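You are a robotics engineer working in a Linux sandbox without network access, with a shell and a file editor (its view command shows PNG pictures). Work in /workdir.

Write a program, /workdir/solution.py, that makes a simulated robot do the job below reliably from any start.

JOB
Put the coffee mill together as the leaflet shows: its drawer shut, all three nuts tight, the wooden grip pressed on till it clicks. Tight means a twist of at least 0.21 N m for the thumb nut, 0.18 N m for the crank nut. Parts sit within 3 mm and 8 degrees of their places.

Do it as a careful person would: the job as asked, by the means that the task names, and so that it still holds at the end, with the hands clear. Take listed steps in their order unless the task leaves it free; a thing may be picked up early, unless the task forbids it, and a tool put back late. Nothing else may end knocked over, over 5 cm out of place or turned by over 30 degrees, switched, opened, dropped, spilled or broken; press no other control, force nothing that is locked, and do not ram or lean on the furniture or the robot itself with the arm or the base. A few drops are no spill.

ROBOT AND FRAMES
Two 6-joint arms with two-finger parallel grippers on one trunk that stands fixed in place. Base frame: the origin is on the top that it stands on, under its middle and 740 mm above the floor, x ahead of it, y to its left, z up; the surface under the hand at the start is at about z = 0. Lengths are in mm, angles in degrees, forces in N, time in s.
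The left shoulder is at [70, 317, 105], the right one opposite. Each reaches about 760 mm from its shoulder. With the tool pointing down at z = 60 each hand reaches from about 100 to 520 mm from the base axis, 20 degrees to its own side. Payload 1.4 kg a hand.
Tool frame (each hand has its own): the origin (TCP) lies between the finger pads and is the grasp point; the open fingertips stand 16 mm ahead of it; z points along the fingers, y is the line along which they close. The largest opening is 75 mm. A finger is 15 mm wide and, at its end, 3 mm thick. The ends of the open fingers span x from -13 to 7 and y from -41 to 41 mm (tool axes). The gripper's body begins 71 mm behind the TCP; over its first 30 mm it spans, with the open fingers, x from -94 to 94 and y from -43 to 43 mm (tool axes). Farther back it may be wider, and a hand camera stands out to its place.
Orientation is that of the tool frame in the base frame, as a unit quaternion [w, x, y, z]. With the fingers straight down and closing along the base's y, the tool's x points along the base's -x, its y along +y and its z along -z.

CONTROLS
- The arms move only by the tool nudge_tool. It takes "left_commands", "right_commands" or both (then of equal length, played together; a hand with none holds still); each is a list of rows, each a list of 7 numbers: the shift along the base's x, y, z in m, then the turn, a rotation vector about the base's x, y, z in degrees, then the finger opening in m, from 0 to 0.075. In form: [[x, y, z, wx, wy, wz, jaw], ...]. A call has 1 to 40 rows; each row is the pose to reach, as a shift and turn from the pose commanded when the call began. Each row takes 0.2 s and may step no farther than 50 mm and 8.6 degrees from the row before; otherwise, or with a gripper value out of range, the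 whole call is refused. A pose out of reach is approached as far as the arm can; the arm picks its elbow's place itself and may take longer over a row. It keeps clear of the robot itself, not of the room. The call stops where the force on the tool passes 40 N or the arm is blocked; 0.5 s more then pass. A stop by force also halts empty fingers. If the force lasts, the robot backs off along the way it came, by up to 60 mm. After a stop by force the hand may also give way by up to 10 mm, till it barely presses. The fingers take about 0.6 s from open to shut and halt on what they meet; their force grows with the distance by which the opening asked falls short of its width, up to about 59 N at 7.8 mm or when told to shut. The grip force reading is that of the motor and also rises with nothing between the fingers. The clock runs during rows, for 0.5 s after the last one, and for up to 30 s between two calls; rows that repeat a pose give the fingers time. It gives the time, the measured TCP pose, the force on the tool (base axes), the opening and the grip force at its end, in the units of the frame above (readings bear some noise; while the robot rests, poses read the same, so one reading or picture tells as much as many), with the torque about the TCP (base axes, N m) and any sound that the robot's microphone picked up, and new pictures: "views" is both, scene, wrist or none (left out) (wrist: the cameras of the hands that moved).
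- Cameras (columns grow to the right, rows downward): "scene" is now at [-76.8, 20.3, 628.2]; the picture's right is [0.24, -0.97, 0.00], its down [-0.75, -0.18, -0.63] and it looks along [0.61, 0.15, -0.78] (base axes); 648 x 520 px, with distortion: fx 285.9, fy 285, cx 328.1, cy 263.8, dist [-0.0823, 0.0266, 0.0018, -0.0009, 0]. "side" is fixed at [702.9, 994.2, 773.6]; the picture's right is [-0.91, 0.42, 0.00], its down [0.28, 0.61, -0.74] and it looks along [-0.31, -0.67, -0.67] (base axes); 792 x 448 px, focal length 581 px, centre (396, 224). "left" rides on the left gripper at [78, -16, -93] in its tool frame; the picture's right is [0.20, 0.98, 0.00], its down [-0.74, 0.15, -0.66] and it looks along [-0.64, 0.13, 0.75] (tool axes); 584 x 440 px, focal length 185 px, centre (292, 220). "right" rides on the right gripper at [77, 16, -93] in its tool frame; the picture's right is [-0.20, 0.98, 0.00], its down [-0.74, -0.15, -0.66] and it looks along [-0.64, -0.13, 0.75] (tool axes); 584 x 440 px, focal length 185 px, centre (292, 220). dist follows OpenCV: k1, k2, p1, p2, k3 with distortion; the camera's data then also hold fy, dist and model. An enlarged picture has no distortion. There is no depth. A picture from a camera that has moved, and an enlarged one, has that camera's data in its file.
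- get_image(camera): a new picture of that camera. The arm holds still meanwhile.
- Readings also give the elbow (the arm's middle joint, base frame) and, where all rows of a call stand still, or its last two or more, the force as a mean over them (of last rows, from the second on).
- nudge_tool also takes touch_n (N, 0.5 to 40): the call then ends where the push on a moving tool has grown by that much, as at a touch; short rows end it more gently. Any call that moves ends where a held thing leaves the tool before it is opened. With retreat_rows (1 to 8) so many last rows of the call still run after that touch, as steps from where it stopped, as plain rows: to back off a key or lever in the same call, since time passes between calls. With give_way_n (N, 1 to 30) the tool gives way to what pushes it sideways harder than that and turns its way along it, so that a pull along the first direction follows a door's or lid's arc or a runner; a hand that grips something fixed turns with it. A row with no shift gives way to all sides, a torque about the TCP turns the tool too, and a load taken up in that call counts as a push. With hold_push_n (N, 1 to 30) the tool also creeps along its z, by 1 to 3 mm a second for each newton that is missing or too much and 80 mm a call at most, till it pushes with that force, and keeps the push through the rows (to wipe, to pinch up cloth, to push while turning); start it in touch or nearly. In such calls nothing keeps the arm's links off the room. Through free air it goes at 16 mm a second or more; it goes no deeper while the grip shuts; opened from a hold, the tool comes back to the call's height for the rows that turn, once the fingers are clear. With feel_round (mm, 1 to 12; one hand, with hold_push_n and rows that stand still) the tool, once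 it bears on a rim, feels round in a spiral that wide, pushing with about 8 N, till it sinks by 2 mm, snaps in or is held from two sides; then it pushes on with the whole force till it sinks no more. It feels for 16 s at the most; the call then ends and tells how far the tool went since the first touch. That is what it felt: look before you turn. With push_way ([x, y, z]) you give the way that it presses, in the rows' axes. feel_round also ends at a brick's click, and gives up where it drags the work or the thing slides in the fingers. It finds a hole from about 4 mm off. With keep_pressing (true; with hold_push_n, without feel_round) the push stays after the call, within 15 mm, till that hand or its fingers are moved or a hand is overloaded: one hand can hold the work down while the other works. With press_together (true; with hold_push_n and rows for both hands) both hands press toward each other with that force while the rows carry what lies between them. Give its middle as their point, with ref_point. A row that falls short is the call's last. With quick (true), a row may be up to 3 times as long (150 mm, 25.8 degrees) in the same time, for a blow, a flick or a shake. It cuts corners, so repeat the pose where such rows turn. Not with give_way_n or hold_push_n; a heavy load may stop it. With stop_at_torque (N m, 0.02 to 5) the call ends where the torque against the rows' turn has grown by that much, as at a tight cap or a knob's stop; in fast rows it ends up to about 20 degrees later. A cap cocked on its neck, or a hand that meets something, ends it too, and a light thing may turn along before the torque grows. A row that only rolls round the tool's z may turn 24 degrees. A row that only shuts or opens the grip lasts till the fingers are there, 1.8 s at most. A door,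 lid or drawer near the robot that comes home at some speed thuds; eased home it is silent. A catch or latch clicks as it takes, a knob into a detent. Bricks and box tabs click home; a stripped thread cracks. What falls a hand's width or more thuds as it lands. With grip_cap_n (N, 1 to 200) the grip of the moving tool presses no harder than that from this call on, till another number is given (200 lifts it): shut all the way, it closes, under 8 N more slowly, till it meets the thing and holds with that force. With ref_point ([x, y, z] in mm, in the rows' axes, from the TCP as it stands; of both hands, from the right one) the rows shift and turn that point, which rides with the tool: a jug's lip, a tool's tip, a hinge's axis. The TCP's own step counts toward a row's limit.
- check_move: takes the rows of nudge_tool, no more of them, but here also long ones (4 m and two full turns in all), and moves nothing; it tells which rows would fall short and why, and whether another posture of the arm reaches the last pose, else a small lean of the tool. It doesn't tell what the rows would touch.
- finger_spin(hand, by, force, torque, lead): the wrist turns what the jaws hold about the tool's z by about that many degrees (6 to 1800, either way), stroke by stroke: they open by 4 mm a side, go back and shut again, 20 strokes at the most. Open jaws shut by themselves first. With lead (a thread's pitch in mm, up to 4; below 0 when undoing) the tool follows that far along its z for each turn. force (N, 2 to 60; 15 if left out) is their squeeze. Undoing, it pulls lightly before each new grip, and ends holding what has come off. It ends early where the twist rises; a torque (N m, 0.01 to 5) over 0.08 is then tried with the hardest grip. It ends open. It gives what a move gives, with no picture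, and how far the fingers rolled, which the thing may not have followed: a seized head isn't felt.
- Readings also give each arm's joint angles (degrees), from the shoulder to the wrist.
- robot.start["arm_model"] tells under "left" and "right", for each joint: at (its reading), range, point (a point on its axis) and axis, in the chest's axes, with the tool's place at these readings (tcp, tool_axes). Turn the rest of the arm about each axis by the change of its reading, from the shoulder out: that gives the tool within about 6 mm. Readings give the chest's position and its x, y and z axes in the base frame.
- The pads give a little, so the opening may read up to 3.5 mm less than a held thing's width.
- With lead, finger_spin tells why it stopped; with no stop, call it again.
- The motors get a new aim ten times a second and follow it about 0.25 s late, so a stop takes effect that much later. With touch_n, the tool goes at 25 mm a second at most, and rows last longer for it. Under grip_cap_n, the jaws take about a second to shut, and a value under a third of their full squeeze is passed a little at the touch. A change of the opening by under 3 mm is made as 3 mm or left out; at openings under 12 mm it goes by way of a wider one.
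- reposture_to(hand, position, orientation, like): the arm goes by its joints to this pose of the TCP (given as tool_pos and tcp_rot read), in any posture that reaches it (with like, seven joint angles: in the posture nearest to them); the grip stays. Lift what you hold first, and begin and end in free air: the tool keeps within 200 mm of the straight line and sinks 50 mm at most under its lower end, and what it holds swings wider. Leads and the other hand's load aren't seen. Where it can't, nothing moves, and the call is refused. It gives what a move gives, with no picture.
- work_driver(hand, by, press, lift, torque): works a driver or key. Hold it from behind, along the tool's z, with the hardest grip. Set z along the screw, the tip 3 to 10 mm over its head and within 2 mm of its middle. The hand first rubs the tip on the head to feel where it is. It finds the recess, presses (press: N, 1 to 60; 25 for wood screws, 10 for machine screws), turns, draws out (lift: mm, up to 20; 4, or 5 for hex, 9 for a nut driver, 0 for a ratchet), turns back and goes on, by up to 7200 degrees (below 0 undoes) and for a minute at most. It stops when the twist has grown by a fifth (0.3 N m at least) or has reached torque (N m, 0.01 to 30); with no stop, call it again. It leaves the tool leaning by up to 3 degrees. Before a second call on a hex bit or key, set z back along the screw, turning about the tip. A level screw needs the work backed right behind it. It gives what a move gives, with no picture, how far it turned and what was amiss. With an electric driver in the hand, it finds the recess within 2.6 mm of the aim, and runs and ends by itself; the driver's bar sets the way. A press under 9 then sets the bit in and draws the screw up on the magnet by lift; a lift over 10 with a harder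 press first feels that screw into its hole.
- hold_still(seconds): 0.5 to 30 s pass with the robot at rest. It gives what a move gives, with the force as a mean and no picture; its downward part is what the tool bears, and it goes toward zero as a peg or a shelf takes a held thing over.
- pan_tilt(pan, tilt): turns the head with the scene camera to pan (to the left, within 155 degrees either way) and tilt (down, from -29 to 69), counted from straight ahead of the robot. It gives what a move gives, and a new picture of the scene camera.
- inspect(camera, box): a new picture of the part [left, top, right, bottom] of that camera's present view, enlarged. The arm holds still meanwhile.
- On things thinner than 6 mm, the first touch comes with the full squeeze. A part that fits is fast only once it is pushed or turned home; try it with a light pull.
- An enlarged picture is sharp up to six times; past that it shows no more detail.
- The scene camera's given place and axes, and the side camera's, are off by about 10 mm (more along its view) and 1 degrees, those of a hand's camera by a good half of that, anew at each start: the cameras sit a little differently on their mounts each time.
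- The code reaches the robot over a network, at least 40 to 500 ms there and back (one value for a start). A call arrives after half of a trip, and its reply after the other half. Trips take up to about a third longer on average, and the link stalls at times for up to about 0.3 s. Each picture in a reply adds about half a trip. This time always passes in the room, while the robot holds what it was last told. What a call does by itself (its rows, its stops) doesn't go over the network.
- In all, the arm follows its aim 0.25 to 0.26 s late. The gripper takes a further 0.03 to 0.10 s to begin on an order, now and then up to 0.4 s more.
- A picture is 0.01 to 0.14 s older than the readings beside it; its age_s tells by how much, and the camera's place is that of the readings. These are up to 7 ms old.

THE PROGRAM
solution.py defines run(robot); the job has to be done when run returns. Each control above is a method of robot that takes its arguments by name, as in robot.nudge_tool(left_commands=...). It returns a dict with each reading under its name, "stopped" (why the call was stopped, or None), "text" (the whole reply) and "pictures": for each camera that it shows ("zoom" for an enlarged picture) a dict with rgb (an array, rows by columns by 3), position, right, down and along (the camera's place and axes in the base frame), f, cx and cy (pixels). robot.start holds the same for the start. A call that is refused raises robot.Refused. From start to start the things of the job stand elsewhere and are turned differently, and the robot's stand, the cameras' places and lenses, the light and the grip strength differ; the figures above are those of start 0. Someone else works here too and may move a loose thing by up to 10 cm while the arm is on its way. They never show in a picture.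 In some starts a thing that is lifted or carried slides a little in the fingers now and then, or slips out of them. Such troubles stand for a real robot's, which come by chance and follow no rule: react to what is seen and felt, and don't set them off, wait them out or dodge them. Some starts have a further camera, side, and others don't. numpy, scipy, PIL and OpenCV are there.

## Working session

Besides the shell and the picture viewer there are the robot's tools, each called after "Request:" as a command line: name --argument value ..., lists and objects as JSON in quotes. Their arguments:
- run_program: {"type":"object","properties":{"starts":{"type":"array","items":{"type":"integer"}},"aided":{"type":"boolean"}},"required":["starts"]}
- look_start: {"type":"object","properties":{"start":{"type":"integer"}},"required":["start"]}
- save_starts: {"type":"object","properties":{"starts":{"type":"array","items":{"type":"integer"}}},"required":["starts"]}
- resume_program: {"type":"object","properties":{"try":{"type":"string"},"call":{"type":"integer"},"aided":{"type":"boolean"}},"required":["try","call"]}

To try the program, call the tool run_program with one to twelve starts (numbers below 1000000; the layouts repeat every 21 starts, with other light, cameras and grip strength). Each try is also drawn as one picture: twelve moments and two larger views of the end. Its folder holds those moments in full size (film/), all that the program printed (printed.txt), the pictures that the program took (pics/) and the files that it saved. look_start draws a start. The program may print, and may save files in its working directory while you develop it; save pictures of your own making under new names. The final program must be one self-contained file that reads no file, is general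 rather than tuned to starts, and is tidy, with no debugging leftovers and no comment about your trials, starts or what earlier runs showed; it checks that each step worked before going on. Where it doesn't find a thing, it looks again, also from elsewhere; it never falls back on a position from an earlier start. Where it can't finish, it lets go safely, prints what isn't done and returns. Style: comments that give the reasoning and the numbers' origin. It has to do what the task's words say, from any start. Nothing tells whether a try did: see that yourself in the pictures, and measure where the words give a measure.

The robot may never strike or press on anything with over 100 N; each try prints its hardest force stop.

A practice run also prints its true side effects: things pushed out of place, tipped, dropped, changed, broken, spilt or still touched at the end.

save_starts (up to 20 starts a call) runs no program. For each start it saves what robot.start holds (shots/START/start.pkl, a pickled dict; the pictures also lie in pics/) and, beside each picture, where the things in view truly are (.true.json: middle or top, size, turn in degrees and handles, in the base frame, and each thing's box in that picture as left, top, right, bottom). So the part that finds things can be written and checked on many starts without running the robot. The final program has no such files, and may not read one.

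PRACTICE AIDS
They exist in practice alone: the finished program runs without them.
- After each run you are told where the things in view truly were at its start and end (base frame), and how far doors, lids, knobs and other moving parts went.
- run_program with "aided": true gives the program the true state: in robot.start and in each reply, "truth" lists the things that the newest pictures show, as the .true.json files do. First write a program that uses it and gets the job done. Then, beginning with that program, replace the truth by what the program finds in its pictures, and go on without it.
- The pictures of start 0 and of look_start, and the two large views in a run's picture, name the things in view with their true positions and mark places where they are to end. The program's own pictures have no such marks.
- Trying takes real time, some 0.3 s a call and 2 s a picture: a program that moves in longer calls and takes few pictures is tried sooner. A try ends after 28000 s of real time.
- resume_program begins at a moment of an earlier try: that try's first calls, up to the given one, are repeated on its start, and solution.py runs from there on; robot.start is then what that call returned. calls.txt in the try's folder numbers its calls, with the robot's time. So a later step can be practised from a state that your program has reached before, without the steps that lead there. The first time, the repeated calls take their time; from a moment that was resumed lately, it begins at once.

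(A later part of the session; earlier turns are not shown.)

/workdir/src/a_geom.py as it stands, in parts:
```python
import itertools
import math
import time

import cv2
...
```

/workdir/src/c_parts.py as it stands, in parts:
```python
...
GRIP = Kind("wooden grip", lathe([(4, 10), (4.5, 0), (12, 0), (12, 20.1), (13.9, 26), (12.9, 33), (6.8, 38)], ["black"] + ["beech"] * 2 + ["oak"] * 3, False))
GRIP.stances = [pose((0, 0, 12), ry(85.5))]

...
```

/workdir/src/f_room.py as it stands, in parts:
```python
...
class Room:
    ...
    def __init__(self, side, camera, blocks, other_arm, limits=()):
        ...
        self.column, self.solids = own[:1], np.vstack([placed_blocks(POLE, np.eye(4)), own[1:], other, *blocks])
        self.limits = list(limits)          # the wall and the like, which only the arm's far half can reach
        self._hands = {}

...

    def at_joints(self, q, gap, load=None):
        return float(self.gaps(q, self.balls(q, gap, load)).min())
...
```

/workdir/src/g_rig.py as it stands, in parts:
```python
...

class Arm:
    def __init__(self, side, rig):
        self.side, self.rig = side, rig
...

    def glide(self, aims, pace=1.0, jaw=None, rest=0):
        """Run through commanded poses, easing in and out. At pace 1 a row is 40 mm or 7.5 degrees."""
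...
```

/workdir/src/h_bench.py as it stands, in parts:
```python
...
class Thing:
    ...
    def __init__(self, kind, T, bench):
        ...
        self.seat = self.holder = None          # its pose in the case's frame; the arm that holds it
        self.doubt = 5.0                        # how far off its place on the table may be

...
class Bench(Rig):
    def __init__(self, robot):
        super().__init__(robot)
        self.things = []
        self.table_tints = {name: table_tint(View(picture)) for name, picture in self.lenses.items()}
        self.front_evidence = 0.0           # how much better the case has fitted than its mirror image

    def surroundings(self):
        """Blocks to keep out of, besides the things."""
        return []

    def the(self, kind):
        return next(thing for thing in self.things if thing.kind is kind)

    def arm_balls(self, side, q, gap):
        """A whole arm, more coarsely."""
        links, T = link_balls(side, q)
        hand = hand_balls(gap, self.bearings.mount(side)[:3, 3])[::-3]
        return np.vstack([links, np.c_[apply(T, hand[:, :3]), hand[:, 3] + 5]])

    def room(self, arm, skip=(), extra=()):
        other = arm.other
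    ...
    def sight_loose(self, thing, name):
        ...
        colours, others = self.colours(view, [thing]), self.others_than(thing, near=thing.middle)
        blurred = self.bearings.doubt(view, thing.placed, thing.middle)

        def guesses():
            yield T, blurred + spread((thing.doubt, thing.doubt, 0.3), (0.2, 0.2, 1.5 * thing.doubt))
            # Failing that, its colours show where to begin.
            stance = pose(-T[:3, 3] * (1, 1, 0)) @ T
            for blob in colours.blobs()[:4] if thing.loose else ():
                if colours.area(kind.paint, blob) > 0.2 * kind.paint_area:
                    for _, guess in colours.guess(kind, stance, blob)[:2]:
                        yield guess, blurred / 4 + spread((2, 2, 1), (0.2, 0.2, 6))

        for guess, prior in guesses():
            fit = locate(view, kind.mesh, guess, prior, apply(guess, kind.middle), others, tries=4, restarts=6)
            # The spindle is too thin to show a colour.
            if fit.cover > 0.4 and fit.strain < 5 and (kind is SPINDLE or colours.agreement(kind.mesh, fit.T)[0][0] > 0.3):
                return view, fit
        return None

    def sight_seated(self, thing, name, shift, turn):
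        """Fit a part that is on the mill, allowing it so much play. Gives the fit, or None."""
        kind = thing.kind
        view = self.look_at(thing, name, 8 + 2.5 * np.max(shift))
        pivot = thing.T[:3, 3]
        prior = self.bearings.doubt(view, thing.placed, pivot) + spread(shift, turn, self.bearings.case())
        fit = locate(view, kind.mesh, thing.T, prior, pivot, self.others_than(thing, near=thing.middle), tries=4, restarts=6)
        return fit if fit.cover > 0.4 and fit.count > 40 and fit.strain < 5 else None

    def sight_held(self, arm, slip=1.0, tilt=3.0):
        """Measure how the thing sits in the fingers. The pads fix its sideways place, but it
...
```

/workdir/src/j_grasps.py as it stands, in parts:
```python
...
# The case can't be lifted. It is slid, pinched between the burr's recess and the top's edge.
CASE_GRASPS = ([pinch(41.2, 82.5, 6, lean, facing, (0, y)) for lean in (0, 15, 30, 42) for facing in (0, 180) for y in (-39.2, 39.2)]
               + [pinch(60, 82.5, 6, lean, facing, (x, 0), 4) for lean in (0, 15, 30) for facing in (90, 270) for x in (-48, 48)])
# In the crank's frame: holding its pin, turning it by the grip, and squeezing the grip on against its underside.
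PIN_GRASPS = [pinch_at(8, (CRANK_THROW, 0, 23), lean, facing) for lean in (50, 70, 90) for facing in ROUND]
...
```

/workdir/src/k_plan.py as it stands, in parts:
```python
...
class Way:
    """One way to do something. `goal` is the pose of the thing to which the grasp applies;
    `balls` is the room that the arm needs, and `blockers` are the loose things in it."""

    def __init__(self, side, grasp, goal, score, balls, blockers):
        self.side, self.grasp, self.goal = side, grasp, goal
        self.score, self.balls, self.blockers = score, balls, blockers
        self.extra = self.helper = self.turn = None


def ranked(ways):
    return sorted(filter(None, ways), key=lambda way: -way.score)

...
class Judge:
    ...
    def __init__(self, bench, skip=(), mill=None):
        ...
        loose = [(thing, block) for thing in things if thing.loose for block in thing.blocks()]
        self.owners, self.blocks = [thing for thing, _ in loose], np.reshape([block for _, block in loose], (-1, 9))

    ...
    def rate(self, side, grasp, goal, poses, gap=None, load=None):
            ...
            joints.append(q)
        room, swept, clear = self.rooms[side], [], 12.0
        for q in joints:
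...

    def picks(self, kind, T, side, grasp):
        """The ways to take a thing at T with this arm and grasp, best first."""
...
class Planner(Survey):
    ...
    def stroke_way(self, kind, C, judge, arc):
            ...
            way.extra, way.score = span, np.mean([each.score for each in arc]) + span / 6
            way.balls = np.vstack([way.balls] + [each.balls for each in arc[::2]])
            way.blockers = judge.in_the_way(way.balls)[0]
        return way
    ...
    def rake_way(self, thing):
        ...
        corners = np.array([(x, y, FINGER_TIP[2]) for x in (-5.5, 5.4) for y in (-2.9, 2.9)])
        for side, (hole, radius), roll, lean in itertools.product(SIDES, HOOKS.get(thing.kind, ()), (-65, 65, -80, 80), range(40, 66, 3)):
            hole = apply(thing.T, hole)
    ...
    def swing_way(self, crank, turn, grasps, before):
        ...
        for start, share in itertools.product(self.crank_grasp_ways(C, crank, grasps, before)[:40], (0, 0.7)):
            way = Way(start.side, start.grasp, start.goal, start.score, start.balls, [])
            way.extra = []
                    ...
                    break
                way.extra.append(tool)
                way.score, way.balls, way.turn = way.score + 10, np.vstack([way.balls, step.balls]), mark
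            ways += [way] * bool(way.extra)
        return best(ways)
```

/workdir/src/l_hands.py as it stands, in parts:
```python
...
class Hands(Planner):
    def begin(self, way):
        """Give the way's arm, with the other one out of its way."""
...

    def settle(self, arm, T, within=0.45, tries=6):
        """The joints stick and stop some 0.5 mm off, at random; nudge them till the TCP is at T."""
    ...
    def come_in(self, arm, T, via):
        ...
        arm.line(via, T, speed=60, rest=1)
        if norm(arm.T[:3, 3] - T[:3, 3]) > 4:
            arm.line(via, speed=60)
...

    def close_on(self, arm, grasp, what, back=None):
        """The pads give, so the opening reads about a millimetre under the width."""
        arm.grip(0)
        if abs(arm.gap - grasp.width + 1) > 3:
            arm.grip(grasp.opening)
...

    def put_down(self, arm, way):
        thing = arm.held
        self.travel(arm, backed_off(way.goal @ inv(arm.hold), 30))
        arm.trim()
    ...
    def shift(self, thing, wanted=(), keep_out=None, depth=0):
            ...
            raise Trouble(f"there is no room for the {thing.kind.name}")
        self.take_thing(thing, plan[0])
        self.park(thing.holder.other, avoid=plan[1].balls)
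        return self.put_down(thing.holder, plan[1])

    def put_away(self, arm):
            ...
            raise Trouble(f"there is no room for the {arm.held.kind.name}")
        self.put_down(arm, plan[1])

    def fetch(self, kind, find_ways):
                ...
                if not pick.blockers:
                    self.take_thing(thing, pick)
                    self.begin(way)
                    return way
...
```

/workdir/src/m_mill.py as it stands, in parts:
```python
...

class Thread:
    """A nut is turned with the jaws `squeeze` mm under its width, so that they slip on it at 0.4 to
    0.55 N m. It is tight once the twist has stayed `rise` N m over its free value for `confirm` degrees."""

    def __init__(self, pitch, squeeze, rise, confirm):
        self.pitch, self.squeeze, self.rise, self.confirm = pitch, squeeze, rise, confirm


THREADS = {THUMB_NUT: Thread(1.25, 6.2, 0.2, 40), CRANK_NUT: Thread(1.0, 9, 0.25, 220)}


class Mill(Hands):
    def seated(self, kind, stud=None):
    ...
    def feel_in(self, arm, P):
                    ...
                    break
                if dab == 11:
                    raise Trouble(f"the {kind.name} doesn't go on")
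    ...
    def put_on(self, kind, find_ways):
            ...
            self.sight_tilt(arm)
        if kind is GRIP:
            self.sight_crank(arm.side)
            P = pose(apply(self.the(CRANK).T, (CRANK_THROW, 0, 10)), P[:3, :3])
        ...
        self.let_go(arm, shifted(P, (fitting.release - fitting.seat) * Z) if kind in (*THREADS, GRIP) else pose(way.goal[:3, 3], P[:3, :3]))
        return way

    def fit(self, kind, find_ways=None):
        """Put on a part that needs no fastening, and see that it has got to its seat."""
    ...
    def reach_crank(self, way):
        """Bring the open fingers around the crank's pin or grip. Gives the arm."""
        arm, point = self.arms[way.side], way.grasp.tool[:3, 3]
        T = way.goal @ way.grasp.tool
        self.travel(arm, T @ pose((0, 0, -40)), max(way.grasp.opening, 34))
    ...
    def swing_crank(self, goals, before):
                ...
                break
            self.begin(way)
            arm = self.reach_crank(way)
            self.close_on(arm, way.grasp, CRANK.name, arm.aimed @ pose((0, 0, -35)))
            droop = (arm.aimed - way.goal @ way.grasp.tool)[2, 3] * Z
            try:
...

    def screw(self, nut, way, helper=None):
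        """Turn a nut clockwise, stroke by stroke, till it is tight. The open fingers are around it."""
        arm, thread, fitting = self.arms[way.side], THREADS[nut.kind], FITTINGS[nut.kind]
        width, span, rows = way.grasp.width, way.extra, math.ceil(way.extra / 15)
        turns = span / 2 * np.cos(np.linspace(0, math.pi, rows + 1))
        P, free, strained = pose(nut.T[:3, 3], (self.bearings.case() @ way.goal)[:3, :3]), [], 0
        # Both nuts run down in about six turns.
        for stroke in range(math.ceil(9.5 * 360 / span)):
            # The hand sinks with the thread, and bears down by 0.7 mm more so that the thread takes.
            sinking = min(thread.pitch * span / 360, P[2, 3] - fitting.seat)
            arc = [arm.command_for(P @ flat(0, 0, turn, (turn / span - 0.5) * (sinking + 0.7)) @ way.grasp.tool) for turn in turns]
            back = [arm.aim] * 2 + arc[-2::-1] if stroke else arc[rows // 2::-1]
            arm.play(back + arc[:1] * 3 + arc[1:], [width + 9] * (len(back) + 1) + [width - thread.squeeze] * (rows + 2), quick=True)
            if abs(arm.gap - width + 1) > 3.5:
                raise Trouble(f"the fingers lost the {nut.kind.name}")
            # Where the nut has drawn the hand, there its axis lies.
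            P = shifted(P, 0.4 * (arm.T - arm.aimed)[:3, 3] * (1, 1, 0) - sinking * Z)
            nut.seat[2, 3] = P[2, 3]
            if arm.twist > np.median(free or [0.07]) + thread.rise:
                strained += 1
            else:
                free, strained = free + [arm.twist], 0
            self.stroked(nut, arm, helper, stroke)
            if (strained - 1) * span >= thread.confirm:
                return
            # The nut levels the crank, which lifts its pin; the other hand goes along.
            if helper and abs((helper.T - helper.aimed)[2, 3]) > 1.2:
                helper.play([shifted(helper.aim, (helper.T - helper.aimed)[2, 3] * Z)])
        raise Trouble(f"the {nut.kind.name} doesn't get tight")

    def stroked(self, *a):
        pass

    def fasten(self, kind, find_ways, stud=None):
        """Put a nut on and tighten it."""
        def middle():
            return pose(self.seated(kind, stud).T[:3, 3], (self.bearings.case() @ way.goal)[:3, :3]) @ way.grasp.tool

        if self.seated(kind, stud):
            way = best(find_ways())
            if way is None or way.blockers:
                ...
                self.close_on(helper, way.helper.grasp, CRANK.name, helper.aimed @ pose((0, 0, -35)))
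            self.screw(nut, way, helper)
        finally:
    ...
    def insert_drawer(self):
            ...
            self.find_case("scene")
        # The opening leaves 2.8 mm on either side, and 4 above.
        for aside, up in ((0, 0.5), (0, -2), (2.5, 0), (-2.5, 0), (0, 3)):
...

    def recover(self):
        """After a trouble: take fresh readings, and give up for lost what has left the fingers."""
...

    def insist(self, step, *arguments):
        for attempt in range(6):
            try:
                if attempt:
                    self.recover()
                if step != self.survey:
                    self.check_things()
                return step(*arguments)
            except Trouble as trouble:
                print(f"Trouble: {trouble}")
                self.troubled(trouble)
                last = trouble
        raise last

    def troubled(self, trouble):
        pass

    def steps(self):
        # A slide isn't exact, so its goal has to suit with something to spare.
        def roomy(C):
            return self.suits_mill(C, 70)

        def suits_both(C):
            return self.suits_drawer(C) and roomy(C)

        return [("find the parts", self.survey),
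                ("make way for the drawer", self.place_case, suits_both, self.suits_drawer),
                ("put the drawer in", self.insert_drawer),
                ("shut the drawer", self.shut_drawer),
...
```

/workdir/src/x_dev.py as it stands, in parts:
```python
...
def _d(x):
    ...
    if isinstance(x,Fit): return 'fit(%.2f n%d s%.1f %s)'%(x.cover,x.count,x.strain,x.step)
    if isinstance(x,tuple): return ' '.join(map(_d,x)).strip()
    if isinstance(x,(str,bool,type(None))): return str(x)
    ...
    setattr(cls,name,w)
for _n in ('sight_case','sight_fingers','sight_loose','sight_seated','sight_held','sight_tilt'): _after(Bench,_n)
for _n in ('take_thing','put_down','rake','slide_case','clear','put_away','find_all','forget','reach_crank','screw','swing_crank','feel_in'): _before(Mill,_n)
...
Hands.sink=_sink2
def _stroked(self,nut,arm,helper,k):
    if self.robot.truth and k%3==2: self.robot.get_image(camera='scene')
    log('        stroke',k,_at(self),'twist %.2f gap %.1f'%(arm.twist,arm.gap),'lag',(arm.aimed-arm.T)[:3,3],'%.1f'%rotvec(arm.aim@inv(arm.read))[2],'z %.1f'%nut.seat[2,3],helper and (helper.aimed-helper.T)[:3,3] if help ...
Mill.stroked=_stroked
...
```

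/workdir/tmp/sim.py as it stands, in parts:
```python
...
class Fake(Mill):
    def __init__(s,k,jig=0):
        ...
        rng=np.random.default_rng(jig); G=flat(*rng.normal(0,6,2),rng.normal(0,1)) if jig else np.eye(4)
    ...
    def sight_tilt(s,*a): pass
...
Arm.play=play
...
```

View /workdir/tmp/a.png

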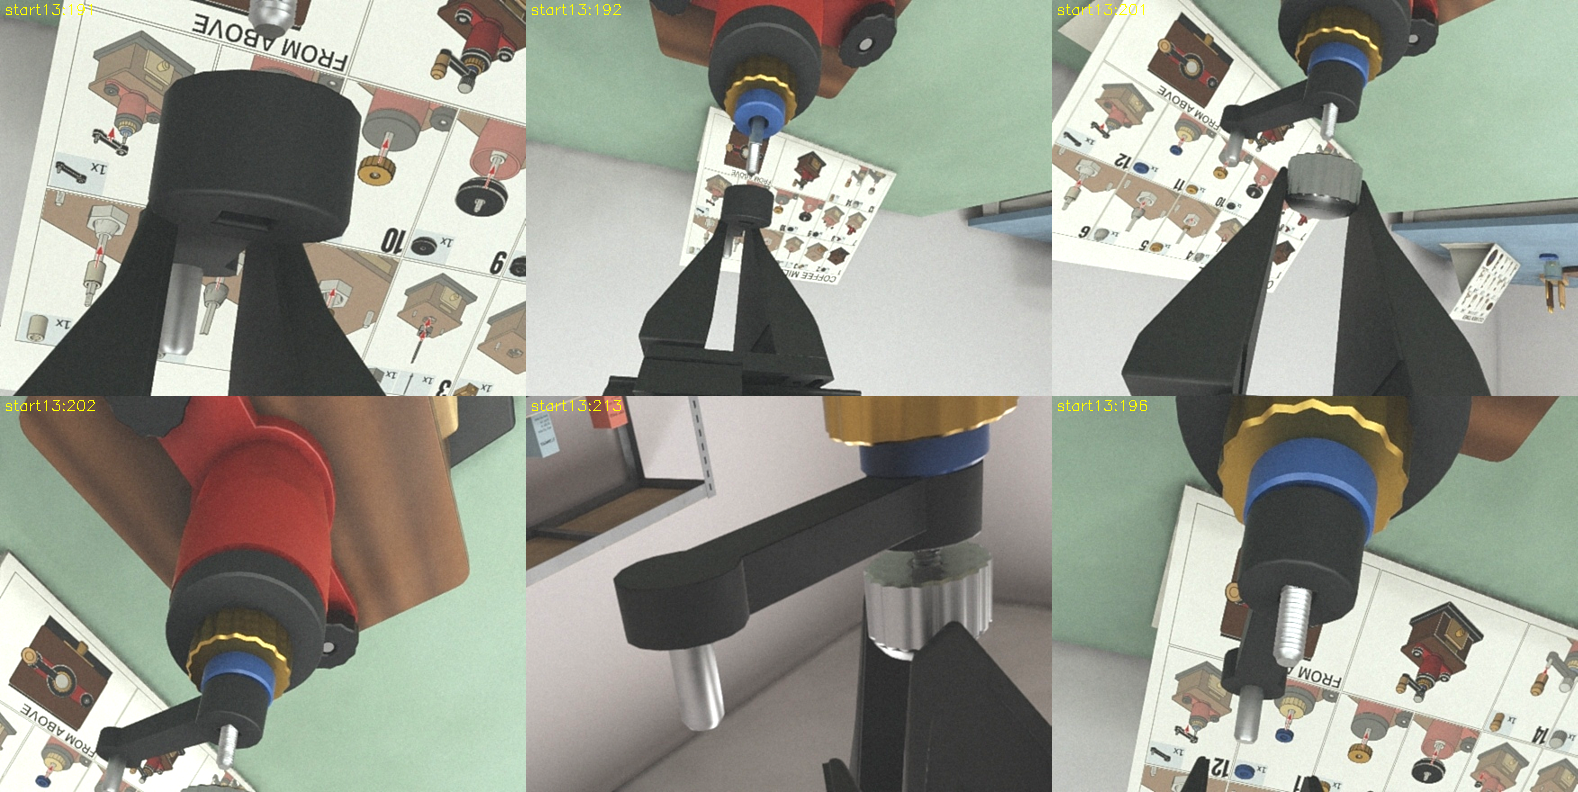

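```bash
cd /workdir && cat tmp/ed.py && cat > tmp/e1.py <<'E'
from tmp.ed import *
# --- room: crowding
sub('f_room','''        self.limits = list(limits) ''','''        self.robot = np.vstack([self.solids[:len(POLE)], own, other, placed_blocks([post(75, 0, 400)], flat(*other[0, :2]))])
        self.limits = list(limits) ''')
sub('f_room','''    def at_joints(self''','''    def crowding(self, balls):
        """By how much the arm comes within 55 mm of the robot, where the controller may refuse to go."""
        return max(55 - gaps_to(self.robot, balls[5::2]).min(), 0)

    def at_joints(self''')
# --- rig
sub('g_rig','''class Arm:
''','''class Barred(Trouble):
    """The controller wouldn't go where a plan leads; nothing has been tried yet."""


class Arm:
''')
cut('g_rig','''    def play(self''','''    def glide(self''','''    def rows(self, aims, jaws):
        return {self.side + "_commands": [[float(v) for v in (*(A[:3, 3] - self.aim[:3, 3]) / 1000, *rotvec(A @ inv(self.aim)), np.clip(jaw, 0, 75) / 1000)]
                                          for A, jaw in zip(aims, jaws)]}

    def may_reach(self, T, jaw):
        return "no clear posture" not in self.rig.robot.check_move(**self.rows([self.command_for(T)], [jaw]))["text"]

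    def play(self, aims, jaws=None, pressing=False, **options):
        """Send commanded poses as rows, with an opening for each. Only a stop on torque is no trouble."""
        jaws = np.broadcast_to(self.jaw if jaws is None else jaws, len(aims))
        for first in range(0, len(aims), 40):
            part = slice(first, first + 40)
            try:
                reply = self.rig.take(self.rig.robot.nudge_tool(**self.rows(aims[part], jaws[part]), **options))
            except self.rig.robot.Refused as refusal:
                raise Trouble(f"a move was refused: {refusal}") from refusal
            self.aim, self.jaw = aims[part][-1], float(jaws[part][-1])
            distance, angle = apart(self.aim, self.read)
            if reply["stopped"] or "out of reach" in reply["text"] and (distance > 70 or angle > 20 or not pressing and distance > 15):
                self.aim = self.read
                if "stop_at_torque" in options and re.search("torque|twist", reply["stopped"] or ""):
                    break
                raise Trouble(reply["stopped"] or "the arm couldn't follow")
        return reply

''')
sub('a_geom','import math\n','import math\nimport re\n')
# --- bench
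sub('h_bench','''        self.front_evidence = 0.0 ''','''        self.shunned = []                   # (side, tool pose, cost) of ways that were barred or went wrong
        self.front_evidence = 0.0 ''')
cut('h_bench','''        blurred = self.bearings.doubt(view, thing.placed, thing.middle)

        def guesses''','''    def sight_seated''','''        blurred = self.bearings.doubt(view, thing.placed, thing.middle)

        def fitted(guess, prior):
            # Far from the case, a hand may be up to 5 mm higher or lower than the calibration has it.
            fits = [locate(view, kind.mesh, guess, prior + spread((0, 0, up), (up / 8, up / 8, 0)), apply(guess, kind.middle), others, tries=4, restarts=6)
                    for up in ((0.3,) if name == "scene" else (0.8, 4))]
            return fits[-1] if fits[-1].cover > fits[0].cover + 0.06 or fits[0].strain > 4 else fits[0]

        def guesses():
            yield T, blurred + spread((thing.doubt, thing.doubt, 0), (0.2, 0.2, 1.5 * thing.doubt))
            # Failing that, its colours show where to begin.
            stance = pose(-T[:3, 3] * (1, 1, 0)) @ T
            for blob in colours.blobs()[:4] if thing.loose else ():
                if colours.area(kind.paint, blob) > 0.2 * kind.paint_area:
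                    for _, guess in colours.guess(kind, stance, blob)[:2]:
                        yield guess, blurred / 4 + spread((2, 2, 1), (0.2, 0.2, 6))

        for fit in itertools.starmap(fitted, guesses()):
            # The spindle is too thin to show a colour.
            if fit.cover > 0.4 and fit.strain < 6 and (kind is SPINDLE or colours.agreement(kind.mesh, fit.T)[0][0] > 0.3):
                return view, fit
        return None

''')
sub('h_bench','''        prior = self.bearings.doubt(view, thing.placed, pivot) + spread(shift, turn, self.bearings.case())
''','''        prior = self.bearings.doubt(view, thing.placed, pivot) + spread(shift, turn, self.bearings.case()) + spread(0.7, 0.2)
''')
sub('h_bench','''    def sight_held(self''','''    def sight_spindle(self, name):
        """The spindle leans by up to 5 degrees, most of all under the crank. Gives its top as the
        rings and the hub around it show it, or None."""
        stack = [thing for thing in self.things if thing.kind in (SPINDLE, GRIND_RING, LOCK_RING, CRANK) and thing.seat is not None]
        C = self.bearings.case()
        mesh = join([SPINDLE_END] + [(CRANK_HUB if thing.kind is CRANK else thing.kind.mesh).at(pose((0, 0, FITTINGS[thing.kind].seat)))
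                                     for thing in stack if thing.kind is not SPINDLE])
        view, foot = self.look(name, apply(C, mesh.points), 25), apply(C, (0, 0, SPINDLE_FOOT))
        prior = self.bearings.doubt(view, self.bearings.case, foot) + spread(1.2, (1.2, 1.2, 0))
        fit = locate(view, mesh, C, prior, foot, self.others_than(*stack, near=foot), tries=4, restarts=8)
        return apply(fit.T, (0, 0, SPINDLE_TOP)) if fit.cover > 0.4 and fit.strain < 5 else None

    def sight_held(self''')
sub('c_parts','''GRIP.stances =''','''CRANK_HUB = lathe([(11.9, 0), (11.9, 13.6)], "iron", False)
SPINDLE_END = lathe([(3, SPINDLE_FOOT + SQUARE_TOP), (3, SPINDLE_FOOT + SPINDLE_LENGTH - 0.8), (2.2, SPINDLE_FOOT + SPINDLE_LENGTH)], "steel", False, 24)
GRIP.stances =''')
# --- plan
cut('k_plan','''    """One way to do something.''','''def ranked''','''    """One way to do something. `goal` is the pose of the thing to which the grasp applies;
    `balls` is the room that the arm needs, and `blockers` are the loose things in it. The tool's
    pose at the work is `tool`; the `tight` poses lie so near the robot that they may be barred."""

    def __init__(self, side, grasp, goal, score, balls, blockers, tool=None, tight=()):
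        self.side, self.grasp, self.goal, self.tool, self.tight = side, grasp, goal, tool, list(tight)
        self.score, self.balls, self.blockers = score, balls, blockers
        self.extra = self.helper = self.turn = None


''')
sub('k_plan','''        self.owners, self.blocks =''','''        self.shunned = bench.shunned
        self.owners, self.blocks =''')
cut('k_plan','''        room, swept, clear =''','''    def picks''','''        cost = grasp.cost + sum(cost for name, P, cost in self.shunned if name == side and any(
            norm(P[:3, 3] - T[:3, 3]) < 25 and apart(P, T)[1] < 12 for T in poses))
        if cost == math.inf:
            return None
        room, swept, clear = self.rooms[side], [], 12.0
        for q in joints:
            swept.append(room.balls(q, grasp.opening if gap is None else gap, None if swept else load))
            gaps = room.gaps(q, swept[-1])
            # The fingers have to come close; only the rest of the arm earns by its clearance.
            clear = min(clear, gaps[:FINGERS.start].min(), gaps[FINGERS.stop:].min())
            if clear < 2 or gaps[FINGERS].min() < -0.5:
                return None
        crowding = [room.crowding(balls) for balls in swept]
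        swept, joints = np.vstack(swept), np.array(joints)
        blockers, rest = self.in_the_way(swept)
        spare = min((joints - JOINT_LOW).min(), (JOINT_HIGH - joints).min(), 20)
        score = min(clear, rest) + 0.4 * spare - 0.03 * np.abs(joints[0, 4:]).sum() - cost - 0.15 * max(crowding) - 20 * len(blockers)
        return Way(side, grasp, goal, score, swept, blockers, poses[0], itertools.compress(poses, crowding))

''')
sub('k_plan','''            way.balls = np.vstack([way.balls] + [each.balls for each in arc[::2]])
''','''            way.tool, way.tight = arc[len(arc) // 2].tool, way.tight + arc[0].tight + arc[-1].tight
            way.balls = np.vstack([way.balls] + [each.balls for each in arc[::2]])
''')
sub('k_plan','start.score, start.balls, [])','start.score, start.balls, [], start.tool, start.tight)')
sub('k_plan','''                way.extra.append(tool)
''','''                way.extra.append(tool)
                way.tight += step.tight[:1]
''')
sub('k_plan','range(40, 66, 3)','range(40, 72, 3)')
cut('j_grasps','CASE_GRASPS =','# In the crank','''CASE_GRASPS = [pinch(41.2, 82.5, 6, lean, facing, (0, y)) for lean in (-15, 0, 15, 30, 42, 52) for facing in (0, 180) for y in (-39.2, 39.2)]
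''')
# --- hands
cut('l_hands','''    def begin(self''','''    def settle''','''    def __init__(self, robot):
        super().__init__(robot)
        self.under_way = None

    def begin(self, way):
        """Give the way's arm, with the other one out of its way."""
        arm, self.under_way = self.arms[way.side], way
        self.park(arm.other, avoid=way.balls)
        for T in way.tight:
            if not arm.may_reach(T, way.grasp.opening):
                self.shunned.append((way.side, T, math.inf))
                raise Barred("the arm would meet the robot")
        return arm

    def vet(self, way):
        """Find out whether a way is barred before anything is picked up for it."""
        if way.tight:
            self.begin(way)

''')
cut('l_hands','''        if norm(arm.T[:3, 3] - T[:3, 3]) > 4:''','''    def close_on''','''        # Friction alone leaves it up to 5 mm off, but then one nudge helps.
        if norm(arm.T[:3, 3] - T[:3, 3]) < 7:
            self.settle(arm, T, 0.9, 1)
        if norm(arm.T[:3, 3] - T[:3, 3]) > 3.5:
            arm.line(via, speed=60)
            raise Trouble("the fingers met something")
        self.settle(arm, T, 0.9, 1)

''')
sub('l_hands','''    def close_on(self, arm, grasp, what, back=None):''','''    def close_on(self, arm, grasp, what, back=None, **options):''')
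sub('l_hands','''        arm.grip(0)
''','''        arm.grip(0, **options)
''')
sub('l_hands','''        self.take_thing(thing, plan[0])
        self.park(thing.holder.other, avoid=plan[1].balls)
        return self.put_down(thing.holder, plan[1])''','''        self.vet(plan[1])
        self.take_thing(thing, plan[0])
        return self.put_down(plan[1])''')
sub('l_hands','''    def put_down(self, arm, way):
        thing = arm.held
''','''    def put_down(self, way):
        arm = self.begin(way)
        thing = arm.held
''')
sub('l_hands','self.put_down(arm, plan[1])','self.put_down(plan[1])')
sub('l_hands','''                if way:
                    return way
                self.put_away''','''                if way:
                    self.begin(way)
                    return way
                self.put_away''')
sub('l_hands','''                    self.take_thing(thing, pick)
''','''                    self.vet(way)
                    self.take_thing(thing, pick)
''')
# --- mill
cut('m_mill','class Thread:','class Mill(','''class Thread:
    """A nut runs down freely for about `turns` turns. It is then tightened to `torque` N m."""

    def __init__(self, pitch, turns, torque):
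        self.pitch, self.turns, self.torque = pitch, turns, torque


# Over 0.55 N m a thumb nut would turn the case. The crank nut takes up to 0.25 just to level the crank.
THREADS = {THUMB_NUT: Thread(1.25, 6.1, 0.28), CRANK_NUT: Thread(1.0, 6.4, 0.33)}


''')
sub('m_mill','''        if kind is GRIP:
            self.sight_crank(arm.side)''','''        top = self.sight_spindle(arm.side) if kind in (CRANK, CRANK_NUT) else None
        if top is not None:
            P = pose(top + (fitting.seat - SPINDLE_TOP) * Z, P[:3, :3])
        if kind is GRIP:
            self.sight_crank(arm.side)''')
sub('m_mill','if dab == 11:','if dab == 17:')
cut('m_mill','''    def screw(self''','''    def stroked''','''    def screw(self, nut, way, helper=None):
        """Turn a nut clockwise, stroke by stroke, till it is tight. The open fingers are around it."""
        arm, thread, fitting = self.arms[way.side], THREADS[nut.kind], FITTINGS[nut.kind]
        width, end = way.grasp.width, way.extra / 2
        P, angle, stalled = pose(nut.T[:3, 3], (self.bearings.case() @ way.goal)[:3, :3]), 0.0, False

        def arc(first, last, step):
            # The hand sinks with the thread, and bears down by up to 0.7 mm more so that the thread takes.
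            turns = np.linspace(first, last, math.ceil(abs(last - first) / step) + 1)
            return [arm.command_for(P @ flat(0, 0, turn, (turn - end) / way.extra * (sinking + 0.7)) @ way.grasp.tool) for turn in turns]

        limit = nut.turned + 360 * (thread.turns + 3)
        while nut.turned < limit:
            sinking = min(thread.pitch * way.extra / 360, P[2, 3] - fitting.seat)
            back = [arm.aim] * 2 + arc(angle, end, 17)[1:] + arc(end, end, 1) * 3
            jaws = [width + 9] * (len(back) - 2) + [width - 9] * 2
            if nut.turned + way.extra < 360 * (thread.turns - 0.8):
                forth, tight = arc(end, -end, 15)[1:], False
                arm.play(back + forth, jaws + [width - 9] * len(forth), quick=True)
            else:
                # A stop comes 0.25 s late, in which the torque grows by 0.016 N m a degree; so these strokes are slow.
                arm.play(back, jaws, quick=True)
                tight = bool(arm.play(arc(end, end - 36, 3)[1:] if stalled else arc(end, -end, 7)[1:], stop_at_torque=thread.torque)["stopped"])
            if abs(arm.gap - width + 1) > 3.5:
                raise Trouble(f"the fingers lost the {nut.kind.name}")
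            angle = yaw_of(inv(P) @ arm.T @ inv(way.grasp.tool))
            nut.turned += end - angle
            self.stroked(nut, arm, helper, tight, angle)
            # It is tight when a fresh grip can't take it any farther either.
            if tight and stalled:
                return
            stalled = tight
            # Where the nut has drawn the hand, there its axis lies.
            P = shifted(P, 0.4 * (arm.T - arm.aimed)[:3, 3] * (1, 1, 0) - sinking * (end - angle) / way.extra * Z)
            nut.seat[2, 3] = P[2, 3]
            # The nut levels the crank, which lifts its pin; the other hand goes along.
            if helper and abs((helper.T - helper.aimed)[2, 3]) > 1.2:
                helper.play([shifted(helper.aim, (helper.T - helper.aimed)[2, 3] * Z)])
        raise Trouble(f"the {nut.kind.name} doesn't get tight")

''')
sub('h_bench','''        self.doubt = 5.0 ''','''        self.turned = 0.0                       # how far a nut has been screwed on
        self.doubt = 5.0 ''')
sub('m_mill','''        arm, point = self.arms[way.side], way.grasp.tool[:3, 3]
''','''        arm, point, self.under_way = self.arms[way.side], way.grasp.tool[:3, 3], way
''')
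sub('m_mill','''            self.screw(nut, way, helper)''','''            self.under_way = way
            self.screw(nut, way, helper)''')
cut('m_mill','''        # The opening leaves 2.8 mm''','''    def recover''','''        # It may hang a little askew in the fingers, so the ledge is felt for.
        arm.line(tool(0, 104, 6), speed=40)
        self.sink(arm, tool(0, 104, -2))
        ledge = arm.held.T[2, 3] - DRAWER_SEAT[2, 3]
        # The opening leaves 2.8 mm on either side, and 4.6 above.
        for aside, up in ((0, 2), (2.5, 2), (-2.5, 2), (0, 4.5), (0, -0.5), (5, 2), (-5, 2)):
            up += ledge
            arm.line(tool(aside, 104, up + 2), tool(aside, 104, up), speed=40, rest=1)
            self.settle(arm, tool(aside, 104, up), 0.9, 2)
            for out in (90, 82, way.extra):
                T = tool(aside, out, up if out > 80 else max(up / 2, 0))
                arm.line(T, speed=35, rest=1)
                if abs((T - arm.T)[:3, 3] @ self.bearings.case()[:3, 1]) > 4.5:
                    break
            else:
                self.check_grip(arm)
                # More than half out, it tips over the plinth's edge till its back end meets the opening's top.
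                self.let_go(arm, turned(DRAWER_SEAT @ pose((0, -way.extra, 0)), 4.5 * (way.extra > 50) * X, vec(0, -79.7, 14)))
                arm.line(backed_off(arm.aimed, 35), speed=70, rest=1)
                arm.trim()
                return
            arm.line(tool(aside, 104, up + 1), speed=40)
        self.rise(arm, 30)
        raise Trouble("the drawer doesn't go in")

    def sight_drawer(self, *names):
        """Measure how far it stands out, with the first of these cameras that sees both it and the case."""
        drawer = self.the(DRAWER)
        for name in filter(self.find_case, names):
            for out in (4, 18):
                fit = self.sight_seated(drawer, name, (2, out, 1.2), (2, 0.3, 1.5))
                if fit:
                    drawer.seat = inv(self.bearings.case()) @ fit.T
                    return True
        return False

    @property
    def drawer_out(self):
        return (DRAWER_SEAT - self.the(DRAWER).seat)[1, 3]

    def shut_drawer(self):
        drawer = self.the(DRAWER)
        way = best(self.shutting_ways(self.bearings.case(), self.drawer_out))
        if way is None:
            raise Trouble("no hand can shut the drawer")
        for _ in range(4):
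            if way.blockers:
                self.clear(way)
                way.blockers = Judge(self).in_the_way(way.balls)[0]
        arm, grasp = self.begin(way), way.grasp
        # Shut fingers come down 5 mm before the knob.
        at_knob = pose((0, 0 if grasp.width else -5, 0)) @ grasp.tool
        self.travel(arm, backed_off(drawer.T @ at_knob, 35), grasp.opening)
        self.sight_drawer(arm.side, "scene")
        T, out = pose(apply(drawer.T, at_knob[:3, 3]), (self.bearings.case() @ at_knob)[:3, :3]), self.drawer_out
        self.come_in(arm, T, backed_off(T, 18))
        # It is lifted level first. 3 mm past its place takes up the joints' friction and doesn't yet move the case.
        level, near, home = (self.bearings.case() @ DRAWER_SEAT @ pose((0, -left, 1)) @ grasp.tool for left in (out, min(out, 6), -3))
        try:
            # A hard grip would wedge it in its opening, and push the case away.
            if grasp.width:
                self.close_on(arm, grasp, "drawer's knob", grip_cap_n=14)
            arm.line(level, near, speed=40)
            arm.line(home, speed=15, rest=2)
            drawer.seat = DRAWER_SEAT
        finally:
            arm.grip(grasp.opening, grip_cap_n=200)
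            arm.line(backed_off(shifted(arm.T, -3 * self.bearings.case()[:3, 1]), 35), speed=60, rest=1)
        # Unseen, it counts as shut only if it was nearly so before this push.
        if self.drawer_out > 1.8 if self.sight_drawer(arm.side, "scene") else out > 5:
            raise Trouble("the drawer isn't home")

''')
cut('m_mill','''    def insist(self''','''    def troubled''','''    def insist(self, step, *arguments):
        """Try a step up to six times. A way that went wrong is liked less after that."""
        troubles = bars = 0
        while True:
            self.under_way = None
            try:
                if troubles:
                    self.recover()
                if step != self.survey:
                    self.check_things()
                while True:
                    try:
                        return step(*arguments)
                    except Barred as bar:
                        self.troubled(bar)
                        bars += 1
                        if bars > 60:
                            raise
            except Trouble as trouble:
                print(f"Trouble: {trouble}")
                self.troubled(trouble)
                troubles += 1
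                if troubles == 6:
                    raise
                if self.under_way:
                    self.shunned.append((self.under_way.side, self.under_way.tool, 6))

''')
sub('x_dev','''def _stroked(self,nut,arm,helper,k):
''','''def _stroked(self,nut,arm,helper,tight,angle):
    k=self.k=getattr(self,'k',0)+1 if nut.turned>130 else 0
''')
sub('x_dev',"'twist %.2f gap %.1f'%(arm.twist,arm.gap)","'twist %.2f gap %.1f turned %.2f %s %.0f'%(arm.twist,arm.gap,nut.turned/360,'TIGHT' if tight else '',angle)")
sub('x_dev',"if self.robot.truth and k%3==2:","if self.robot.truth and (tight or k%6==2):")
sub('x_dev',"if k%3==2 else ''","if tight or k%6==2 else ''")
sub('x_dev',"'sight_held','sight_tilt'): _after","'sight_held','sight_tilt','sight_spindle'): _after")
sub('x_dev',"    if isinstance(x,tuple):","    if isinstance(x,np.ndarray) and x.size==3: return str(x)\n    if isinstance(x,tuple):")
E
./py tmp/e1.py && grep -n "^X\|^Y\|^Z\|X, Y" src/a_geom.py; grep -n "^def " src/a_geom.py src/b_mesh.py | cut -c1-120
python3 - <<'E'
import re
s=open('/workdir/tmp/sim.py').read()
s=s.replace("s.refuted=[]","s.refuted=[]; s.shunned=[]; s.under_way=None")
s=s.replace("def close_on(s,arm,grasp,*a): s.width[arm.side]=grasp.width; return Mill.close_on(s,arm,grasp,*a)","def close_on(s,arm,grasp,*a,**k): s.width[arm.side]=grasp.width; return Mill.close_on(s,arm,grasp,*a,**k)\n    def sight_spindle(s,n): return None")
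s=s.replace("def stroked(s,nut,arm,helper,k): pass","def stroked(s,nut,*a): s.turns=nut.turned/360")
s=s.replace("def put_down(s,arm,way): say('      PUT DOWN',arm.held.kind.name,way.goal[:2,3]); Mill.put_down(s,arm,way)","def put_down(s,way): say('      PUT DOWN',s.arms[way.side].held.kind.name,way.goal[:2,3]); Mill.put_down(s,way)")
s=s.replace("    if o.get('quick'): b.turns+=b.span/360; self.twist=0.4 if b.turns>6 else 0.05\n","")
s=s.replace("return dict(text='click')","return dict(text='click',stopped='torque' if 'stop_at_torque' in o and b.turns>6 else None)")
s=s.replace("Arm.play=play","""Arm.play=play
def may_reach(self,T,jaw):
    room=self.rig.room(self); c=room.crowding(room.balls(solve_arm(self.side,T),jaw)); return 55-c>float(os.environ.get('GAP',15))
Arm.may_reach=may_reach""")
s=s.replace("'SWING','TROUBLE'","'SWING','would meet','TROUBLE'")
open('/workdir/tmp/sim.py','w').write(s)
E
sed -i 's/m and int(m\[1\])%9 and float(m\[2\])<0.17/m and int(m[1])%12!=2 and float(m[2])<0.17 and "TIGHT" not in l/' lg
cat > tmp/t.py <<'E'
from tmp.rv import *
for n in (192,201,202,206,210,211):
    b,v=bench('runs/032_start13/v%03d.pkl'%n); C=b.bearings.case()
    for t in b.things:
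        if t.kind not in (CASE,) and norm(t.T[:2,3]-C[:2,3])<75 and not (t.kind is CRANK_NUT or t.kind is CRANK and n<195): t.seat=inv(C)@t.T
    r=b.sight_spindle('left'); print(n,r if r is None else apply(inv(C),r))
E
./py tmp/t.py
```

```text
def sub(p,a,b,n=1):
    p='/workdir/src/'+p+'.py'; s=open(p).read(); assert a in s,(p,a); open(p,'w').write(s.replace(a,b,n))
def cut(p,a,b,new=''):
    """replace from the start of a up to (not including) b"""
    p='/workdir/src/'+p+'.py'; s=open(p).read(); i=s.index(a); j=s.index(b,i) if b else len(s); open(p,'w').write(s[:i]+new+s[j:])
15:X, Y, Z = np.eye(3)
src/a_geom.py:18:def vec(*values):
src/a_geom.py:22:def unit(v):
src/a_geom.py:27:def norm(v):
src/a_geom.py:31:def wrap(angle, period=360.0):
src/a_geom.py:35:def rot(rotvec):
src/a_geom.py:40:def rotvec(R):
src/a_geom.py:44:def rx(a):
src/a_geom.py:49:def ry(a):
src/a_geom.py:54:def rz(a):
src/a_geom.py:59:def pose(p=(0, 0, 0), R=None):
src/a_geom.py:67:def flat(x, y, yaw=0.0, z=0.0):
src/a_geom.py:72:def inv(T):
src/a_geom.py:76:def apply(T, points):
src/a_geom.py:80:def shifted(T, shift):
src/a_geom.py:84:def turned(T, turn, about):
src/a_geom.py:90:def between(A, B, share):
src/a_geom.py:95:def apart(A, B):
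src/a_geom.py:100:def heading(v):
src/a_geom.py:104:def along(angle):
src/a_geom.py:108:def yaw_of(T):
src/a_geom.py:112:def tilt_of(T):
src/a_geom.py:116:def tool_rot(facing, lean=0.0):
src/a_geom.py:139:def joints_from_reading(side, angles):
src/a_geom.py:144:def arm_points(side, q):
src/a_geom.py:156:def forward(side, q):
src/a_geom.py:160:def solve_arm(side, T):
src/a_geom.py:179:def slack(side, T):
src/b_mesh.py:37:def join(meshes):
src/b_mesh.py:41:def loft(loops, paint, hollow=False):
src/b_mesh.py:61:def level(outline, z):
src/b_mesh.py:65:def circle(radius, n=36):
src/b_mesh.py:71:def polygon(flats, sides, n=36, first=0.0):
src/b_mesh.py:78:def rounded(width, depth, radius, per_corner=5):
src/b_mesh.py:84:def lathe(profile, paint, hollow=True, n=36):
src/b_mesh.py:89:def prism(outline, low, high, paint):
src/b_mesh.py:93:def cuboid(x0, x1, y0, y1, z0, z1, paint):
192 [  0.16   1.81 206.42]
201 [ -1.12   2.56 206.27]
202 [ -1.14   2.57 206.32]
206 [  0.68   2.75 206.03]
210 [ -0.26   2.24 205.9 ]
211 [ -0.53   2.52 205.57]
```

```bash
cd /workdir && time ./simall 0 1 2 3 4 5 6 7 8 9 10 11 12 13 14 15 16 17 18 19
```

```text
0 OK sim 1066 cpu 11 {'SWING': 1}
1 FAILED put the cone burr on the cone burr is out of reach sim 300 cpu 31 {'PUT DOWN': 2, 'SLIDE': 2, 'would meet': 7, 'TROUBLE': 13}
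2 OK sim 1162 cpu 25 {'PUT DOWN': 3, 'RAKE': 4, 'SLIDE': 1}
3 OK sim 1055 cpu 19 {'PUT DOWN': 4, 'would meet': 9, 'TROUBLE': 9}
4 OK sim 1117 cpu 22 {'PUT DOWN': 3, 'RAKE': 2, 'SLIDE': 1, 'would meet': 2, 'TROUBLE': 2}
5 FAILED tighten the second thumb nut the thumb nut is out of reach sim 567 cpu 15 {'PUT DOWN': 3, 'SLIDE': 1, 'TROUBLE': 6}
6 OK sim 1116 cpu 21 {'PUT DOWN': 3, 'RAKE': 2, 'SLIDE': 1}
7 OK sim 1072 cpu 18 {'PUT DOWN': 2, 'SLIDE': 1}
8 OK sim 1044 cpu 21 {'PUT DOWN': 1, 'SLIDE': 1}
9 OK sim 1032 cpu 18 {'PUT DOWN': 3}
10 FAILED put the thrust washer on the thrust washer is out of reach sim 160 cpu 10 {'would meet': 5, 'TROUBLE': 11}
11 OK sim 1055 cpu 19 {'PUT DOWN': 1, 'SLIDE': 1, 'REACH': 1}
12 OK sim 1087 cpu 27 {'PUT DOWN': 2, 'SLIDE': 2}
13 FAILED press the wooden grip on the wooden grip is out of reach sim 1008 cpu 36 {'PUT DOWN': 2, 'would meet': 11, 'TROUBLE': 17}
14 FAILED put the hopper on the hopper is out of reach sim 365 cpu 13 {'PUT DOWN': 3, 'SLIDE': 1, 'TROUBLE': 6}
15 FAILED tighten the second thumb nut the thumb nut is out of reach sim 539 cpu 17 {'PUT DOWN': 1, 'RAKE': 1, 'SLIDE': 1, 'would meet': 8, 'TROUBLE': 14}
16 OK sim 1056 cpu 16 {'PUT DOWN': 2, 'SLIDE': 1}
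17 OK sim 1025 cpu 15 {'PUT DOWN': 1}
18 OK sim 1072 cpu 21 {'PUT DOWN': 2, 'SLIDE': 1}
19 OK sim 1134 cpu 21 {'PUT DOWN': 3, 'RAKE': 2, 'SLIDE': 1, 'would meet': 1, 'TROUBLE': 1}
real	3m36.621s
user	6m37.196s
sys	0m1.473s
```

```bash
cd /workdir && cat tmp/why.py; cat > tmp/t.py <<'E'
from tmp.sim import *
for k in range(20):
    b=Fake(k); out=[]
    for t in b.things:
        if not t.loose: continue
        j=Judge(b,[t]); ws=[w for s in SIDES for gr in GRASPS[t.kind]+SHIFTS.get(t.kind,[]) for w in j.picks(t.kind,t.T,s,gr)]
        if not ws: out.append('%s %s NONE'%(t.kind.name,t.middle[:2].round())); continue
        c=[(55-j.rooms[w.side].crowding(w.balls[:len(w.balls)//2]),w) for w in ws]; gp,w=max(c,key=lambda x:x[0])
        if gp<50: out.append('%s %s gap %.0f %s n%d'%(t.kind.name,t.middle[:2].round(),gp,D(w),len(ws)))
    print(k,out)
E
./py tmp/t.py
```

```text
import sys; argv=sys.argv[1:]; sys.argv=sys.argv[:1]
from tmp.sim import *
def why(b,thing,grasps=None,n=3):
    J=Judge(b,[thing]); out=[]
    for side in SIDES:
        res=[]
        for gi,gr in enumerate(grasps or GRASPS[thing.kind]):
            for turn in likes(thing.kind,thing.T):
                tool=thing.T@turn@gr.tool; ps=[tool,backed_off(tool,40)]; sl=min(slack(side,T) for T in ps)
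                if sl<1: res.append((-200+sl,gi,'slack')); continue
                gs=[J.rooms[side].gaps(q,J.rooms[side].balls(q,gr.opening)) for q in [solve_arm(side,T) for T in ps]]; gp=np.min(gs,0)
                res.append((round(gp.min(),1),gi,'ball %d/%d'%(gp.argmin(),len(gp)),round(heading(-tool[:3,0]))))
        print('  ',side,sorted(res,key=lambda r:-r[0])[:n])
def upto(k,n):
    b=Fake(k)
    for st in b.steps()[:n]: b.insist(*st[1:])
    return b
0 ['crank nut [131. 175.] gap 40 (left lean 20 sc 8 ) n117']
1 ['cone burr [138. 272.] gap 12 (left lean 33 sc -15 ) n7']
2 ['hopper cover [733. -40.] NONE']
3 ['thrust washer [ 96. 166.] gap 29 (left lean 33 sc 7 ) n115']
4 ['hopper cover [731. -59.] NONE']
5 ['wooden grip [ 112. -168.] gap 25 (left lean 87 sc 2 ) n24']
6 ['outer burr [742. 110.] NONE', 'cone burr [154. 236.] gap 48 (left lean 33 sc 10 ) n73']
7 []
8 []
9 []
10 ['thrust washer [ 34. 183.] gap 6 (left lean 20 sc -2 ) n5']
11 []
12 []
13 ['wooden grip [145. 230.] gap 12 (left lean 86 sc 1 ) n13']
14 ['sleeve [ 78. -30.] gap 32 (right lean 47 sc 10 ) n74', 'hopper [785.  76.] NONE', 'hopper cover [722. -80.] NONE']
15 ['outer burr [ 737. -454.] NONE', 'thrust washer [ 151. -195.] gap 40 (right lean 0 sc 16 ) n79', 'cone burr [  75. -164.] gap 25 (right lean 33 sc -14 ) n82', 'sleeve [  17. -140.] gap 39 (right lean 15 sc 16 ) n86', 'thumb nut [ 137. -268.] gap 11 (right lean 20 sc 1 ) n1']
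16 []
17 []
18 []
19 ['sleeve [ 79. -18.] gap 30 (right lean 47 sc 5 ) n61', 'hopper cover [720.  15.] NONE', 'thumb nut [ 139. -172.] gap 42 (right lean 0 sc 18 ) n118']
```

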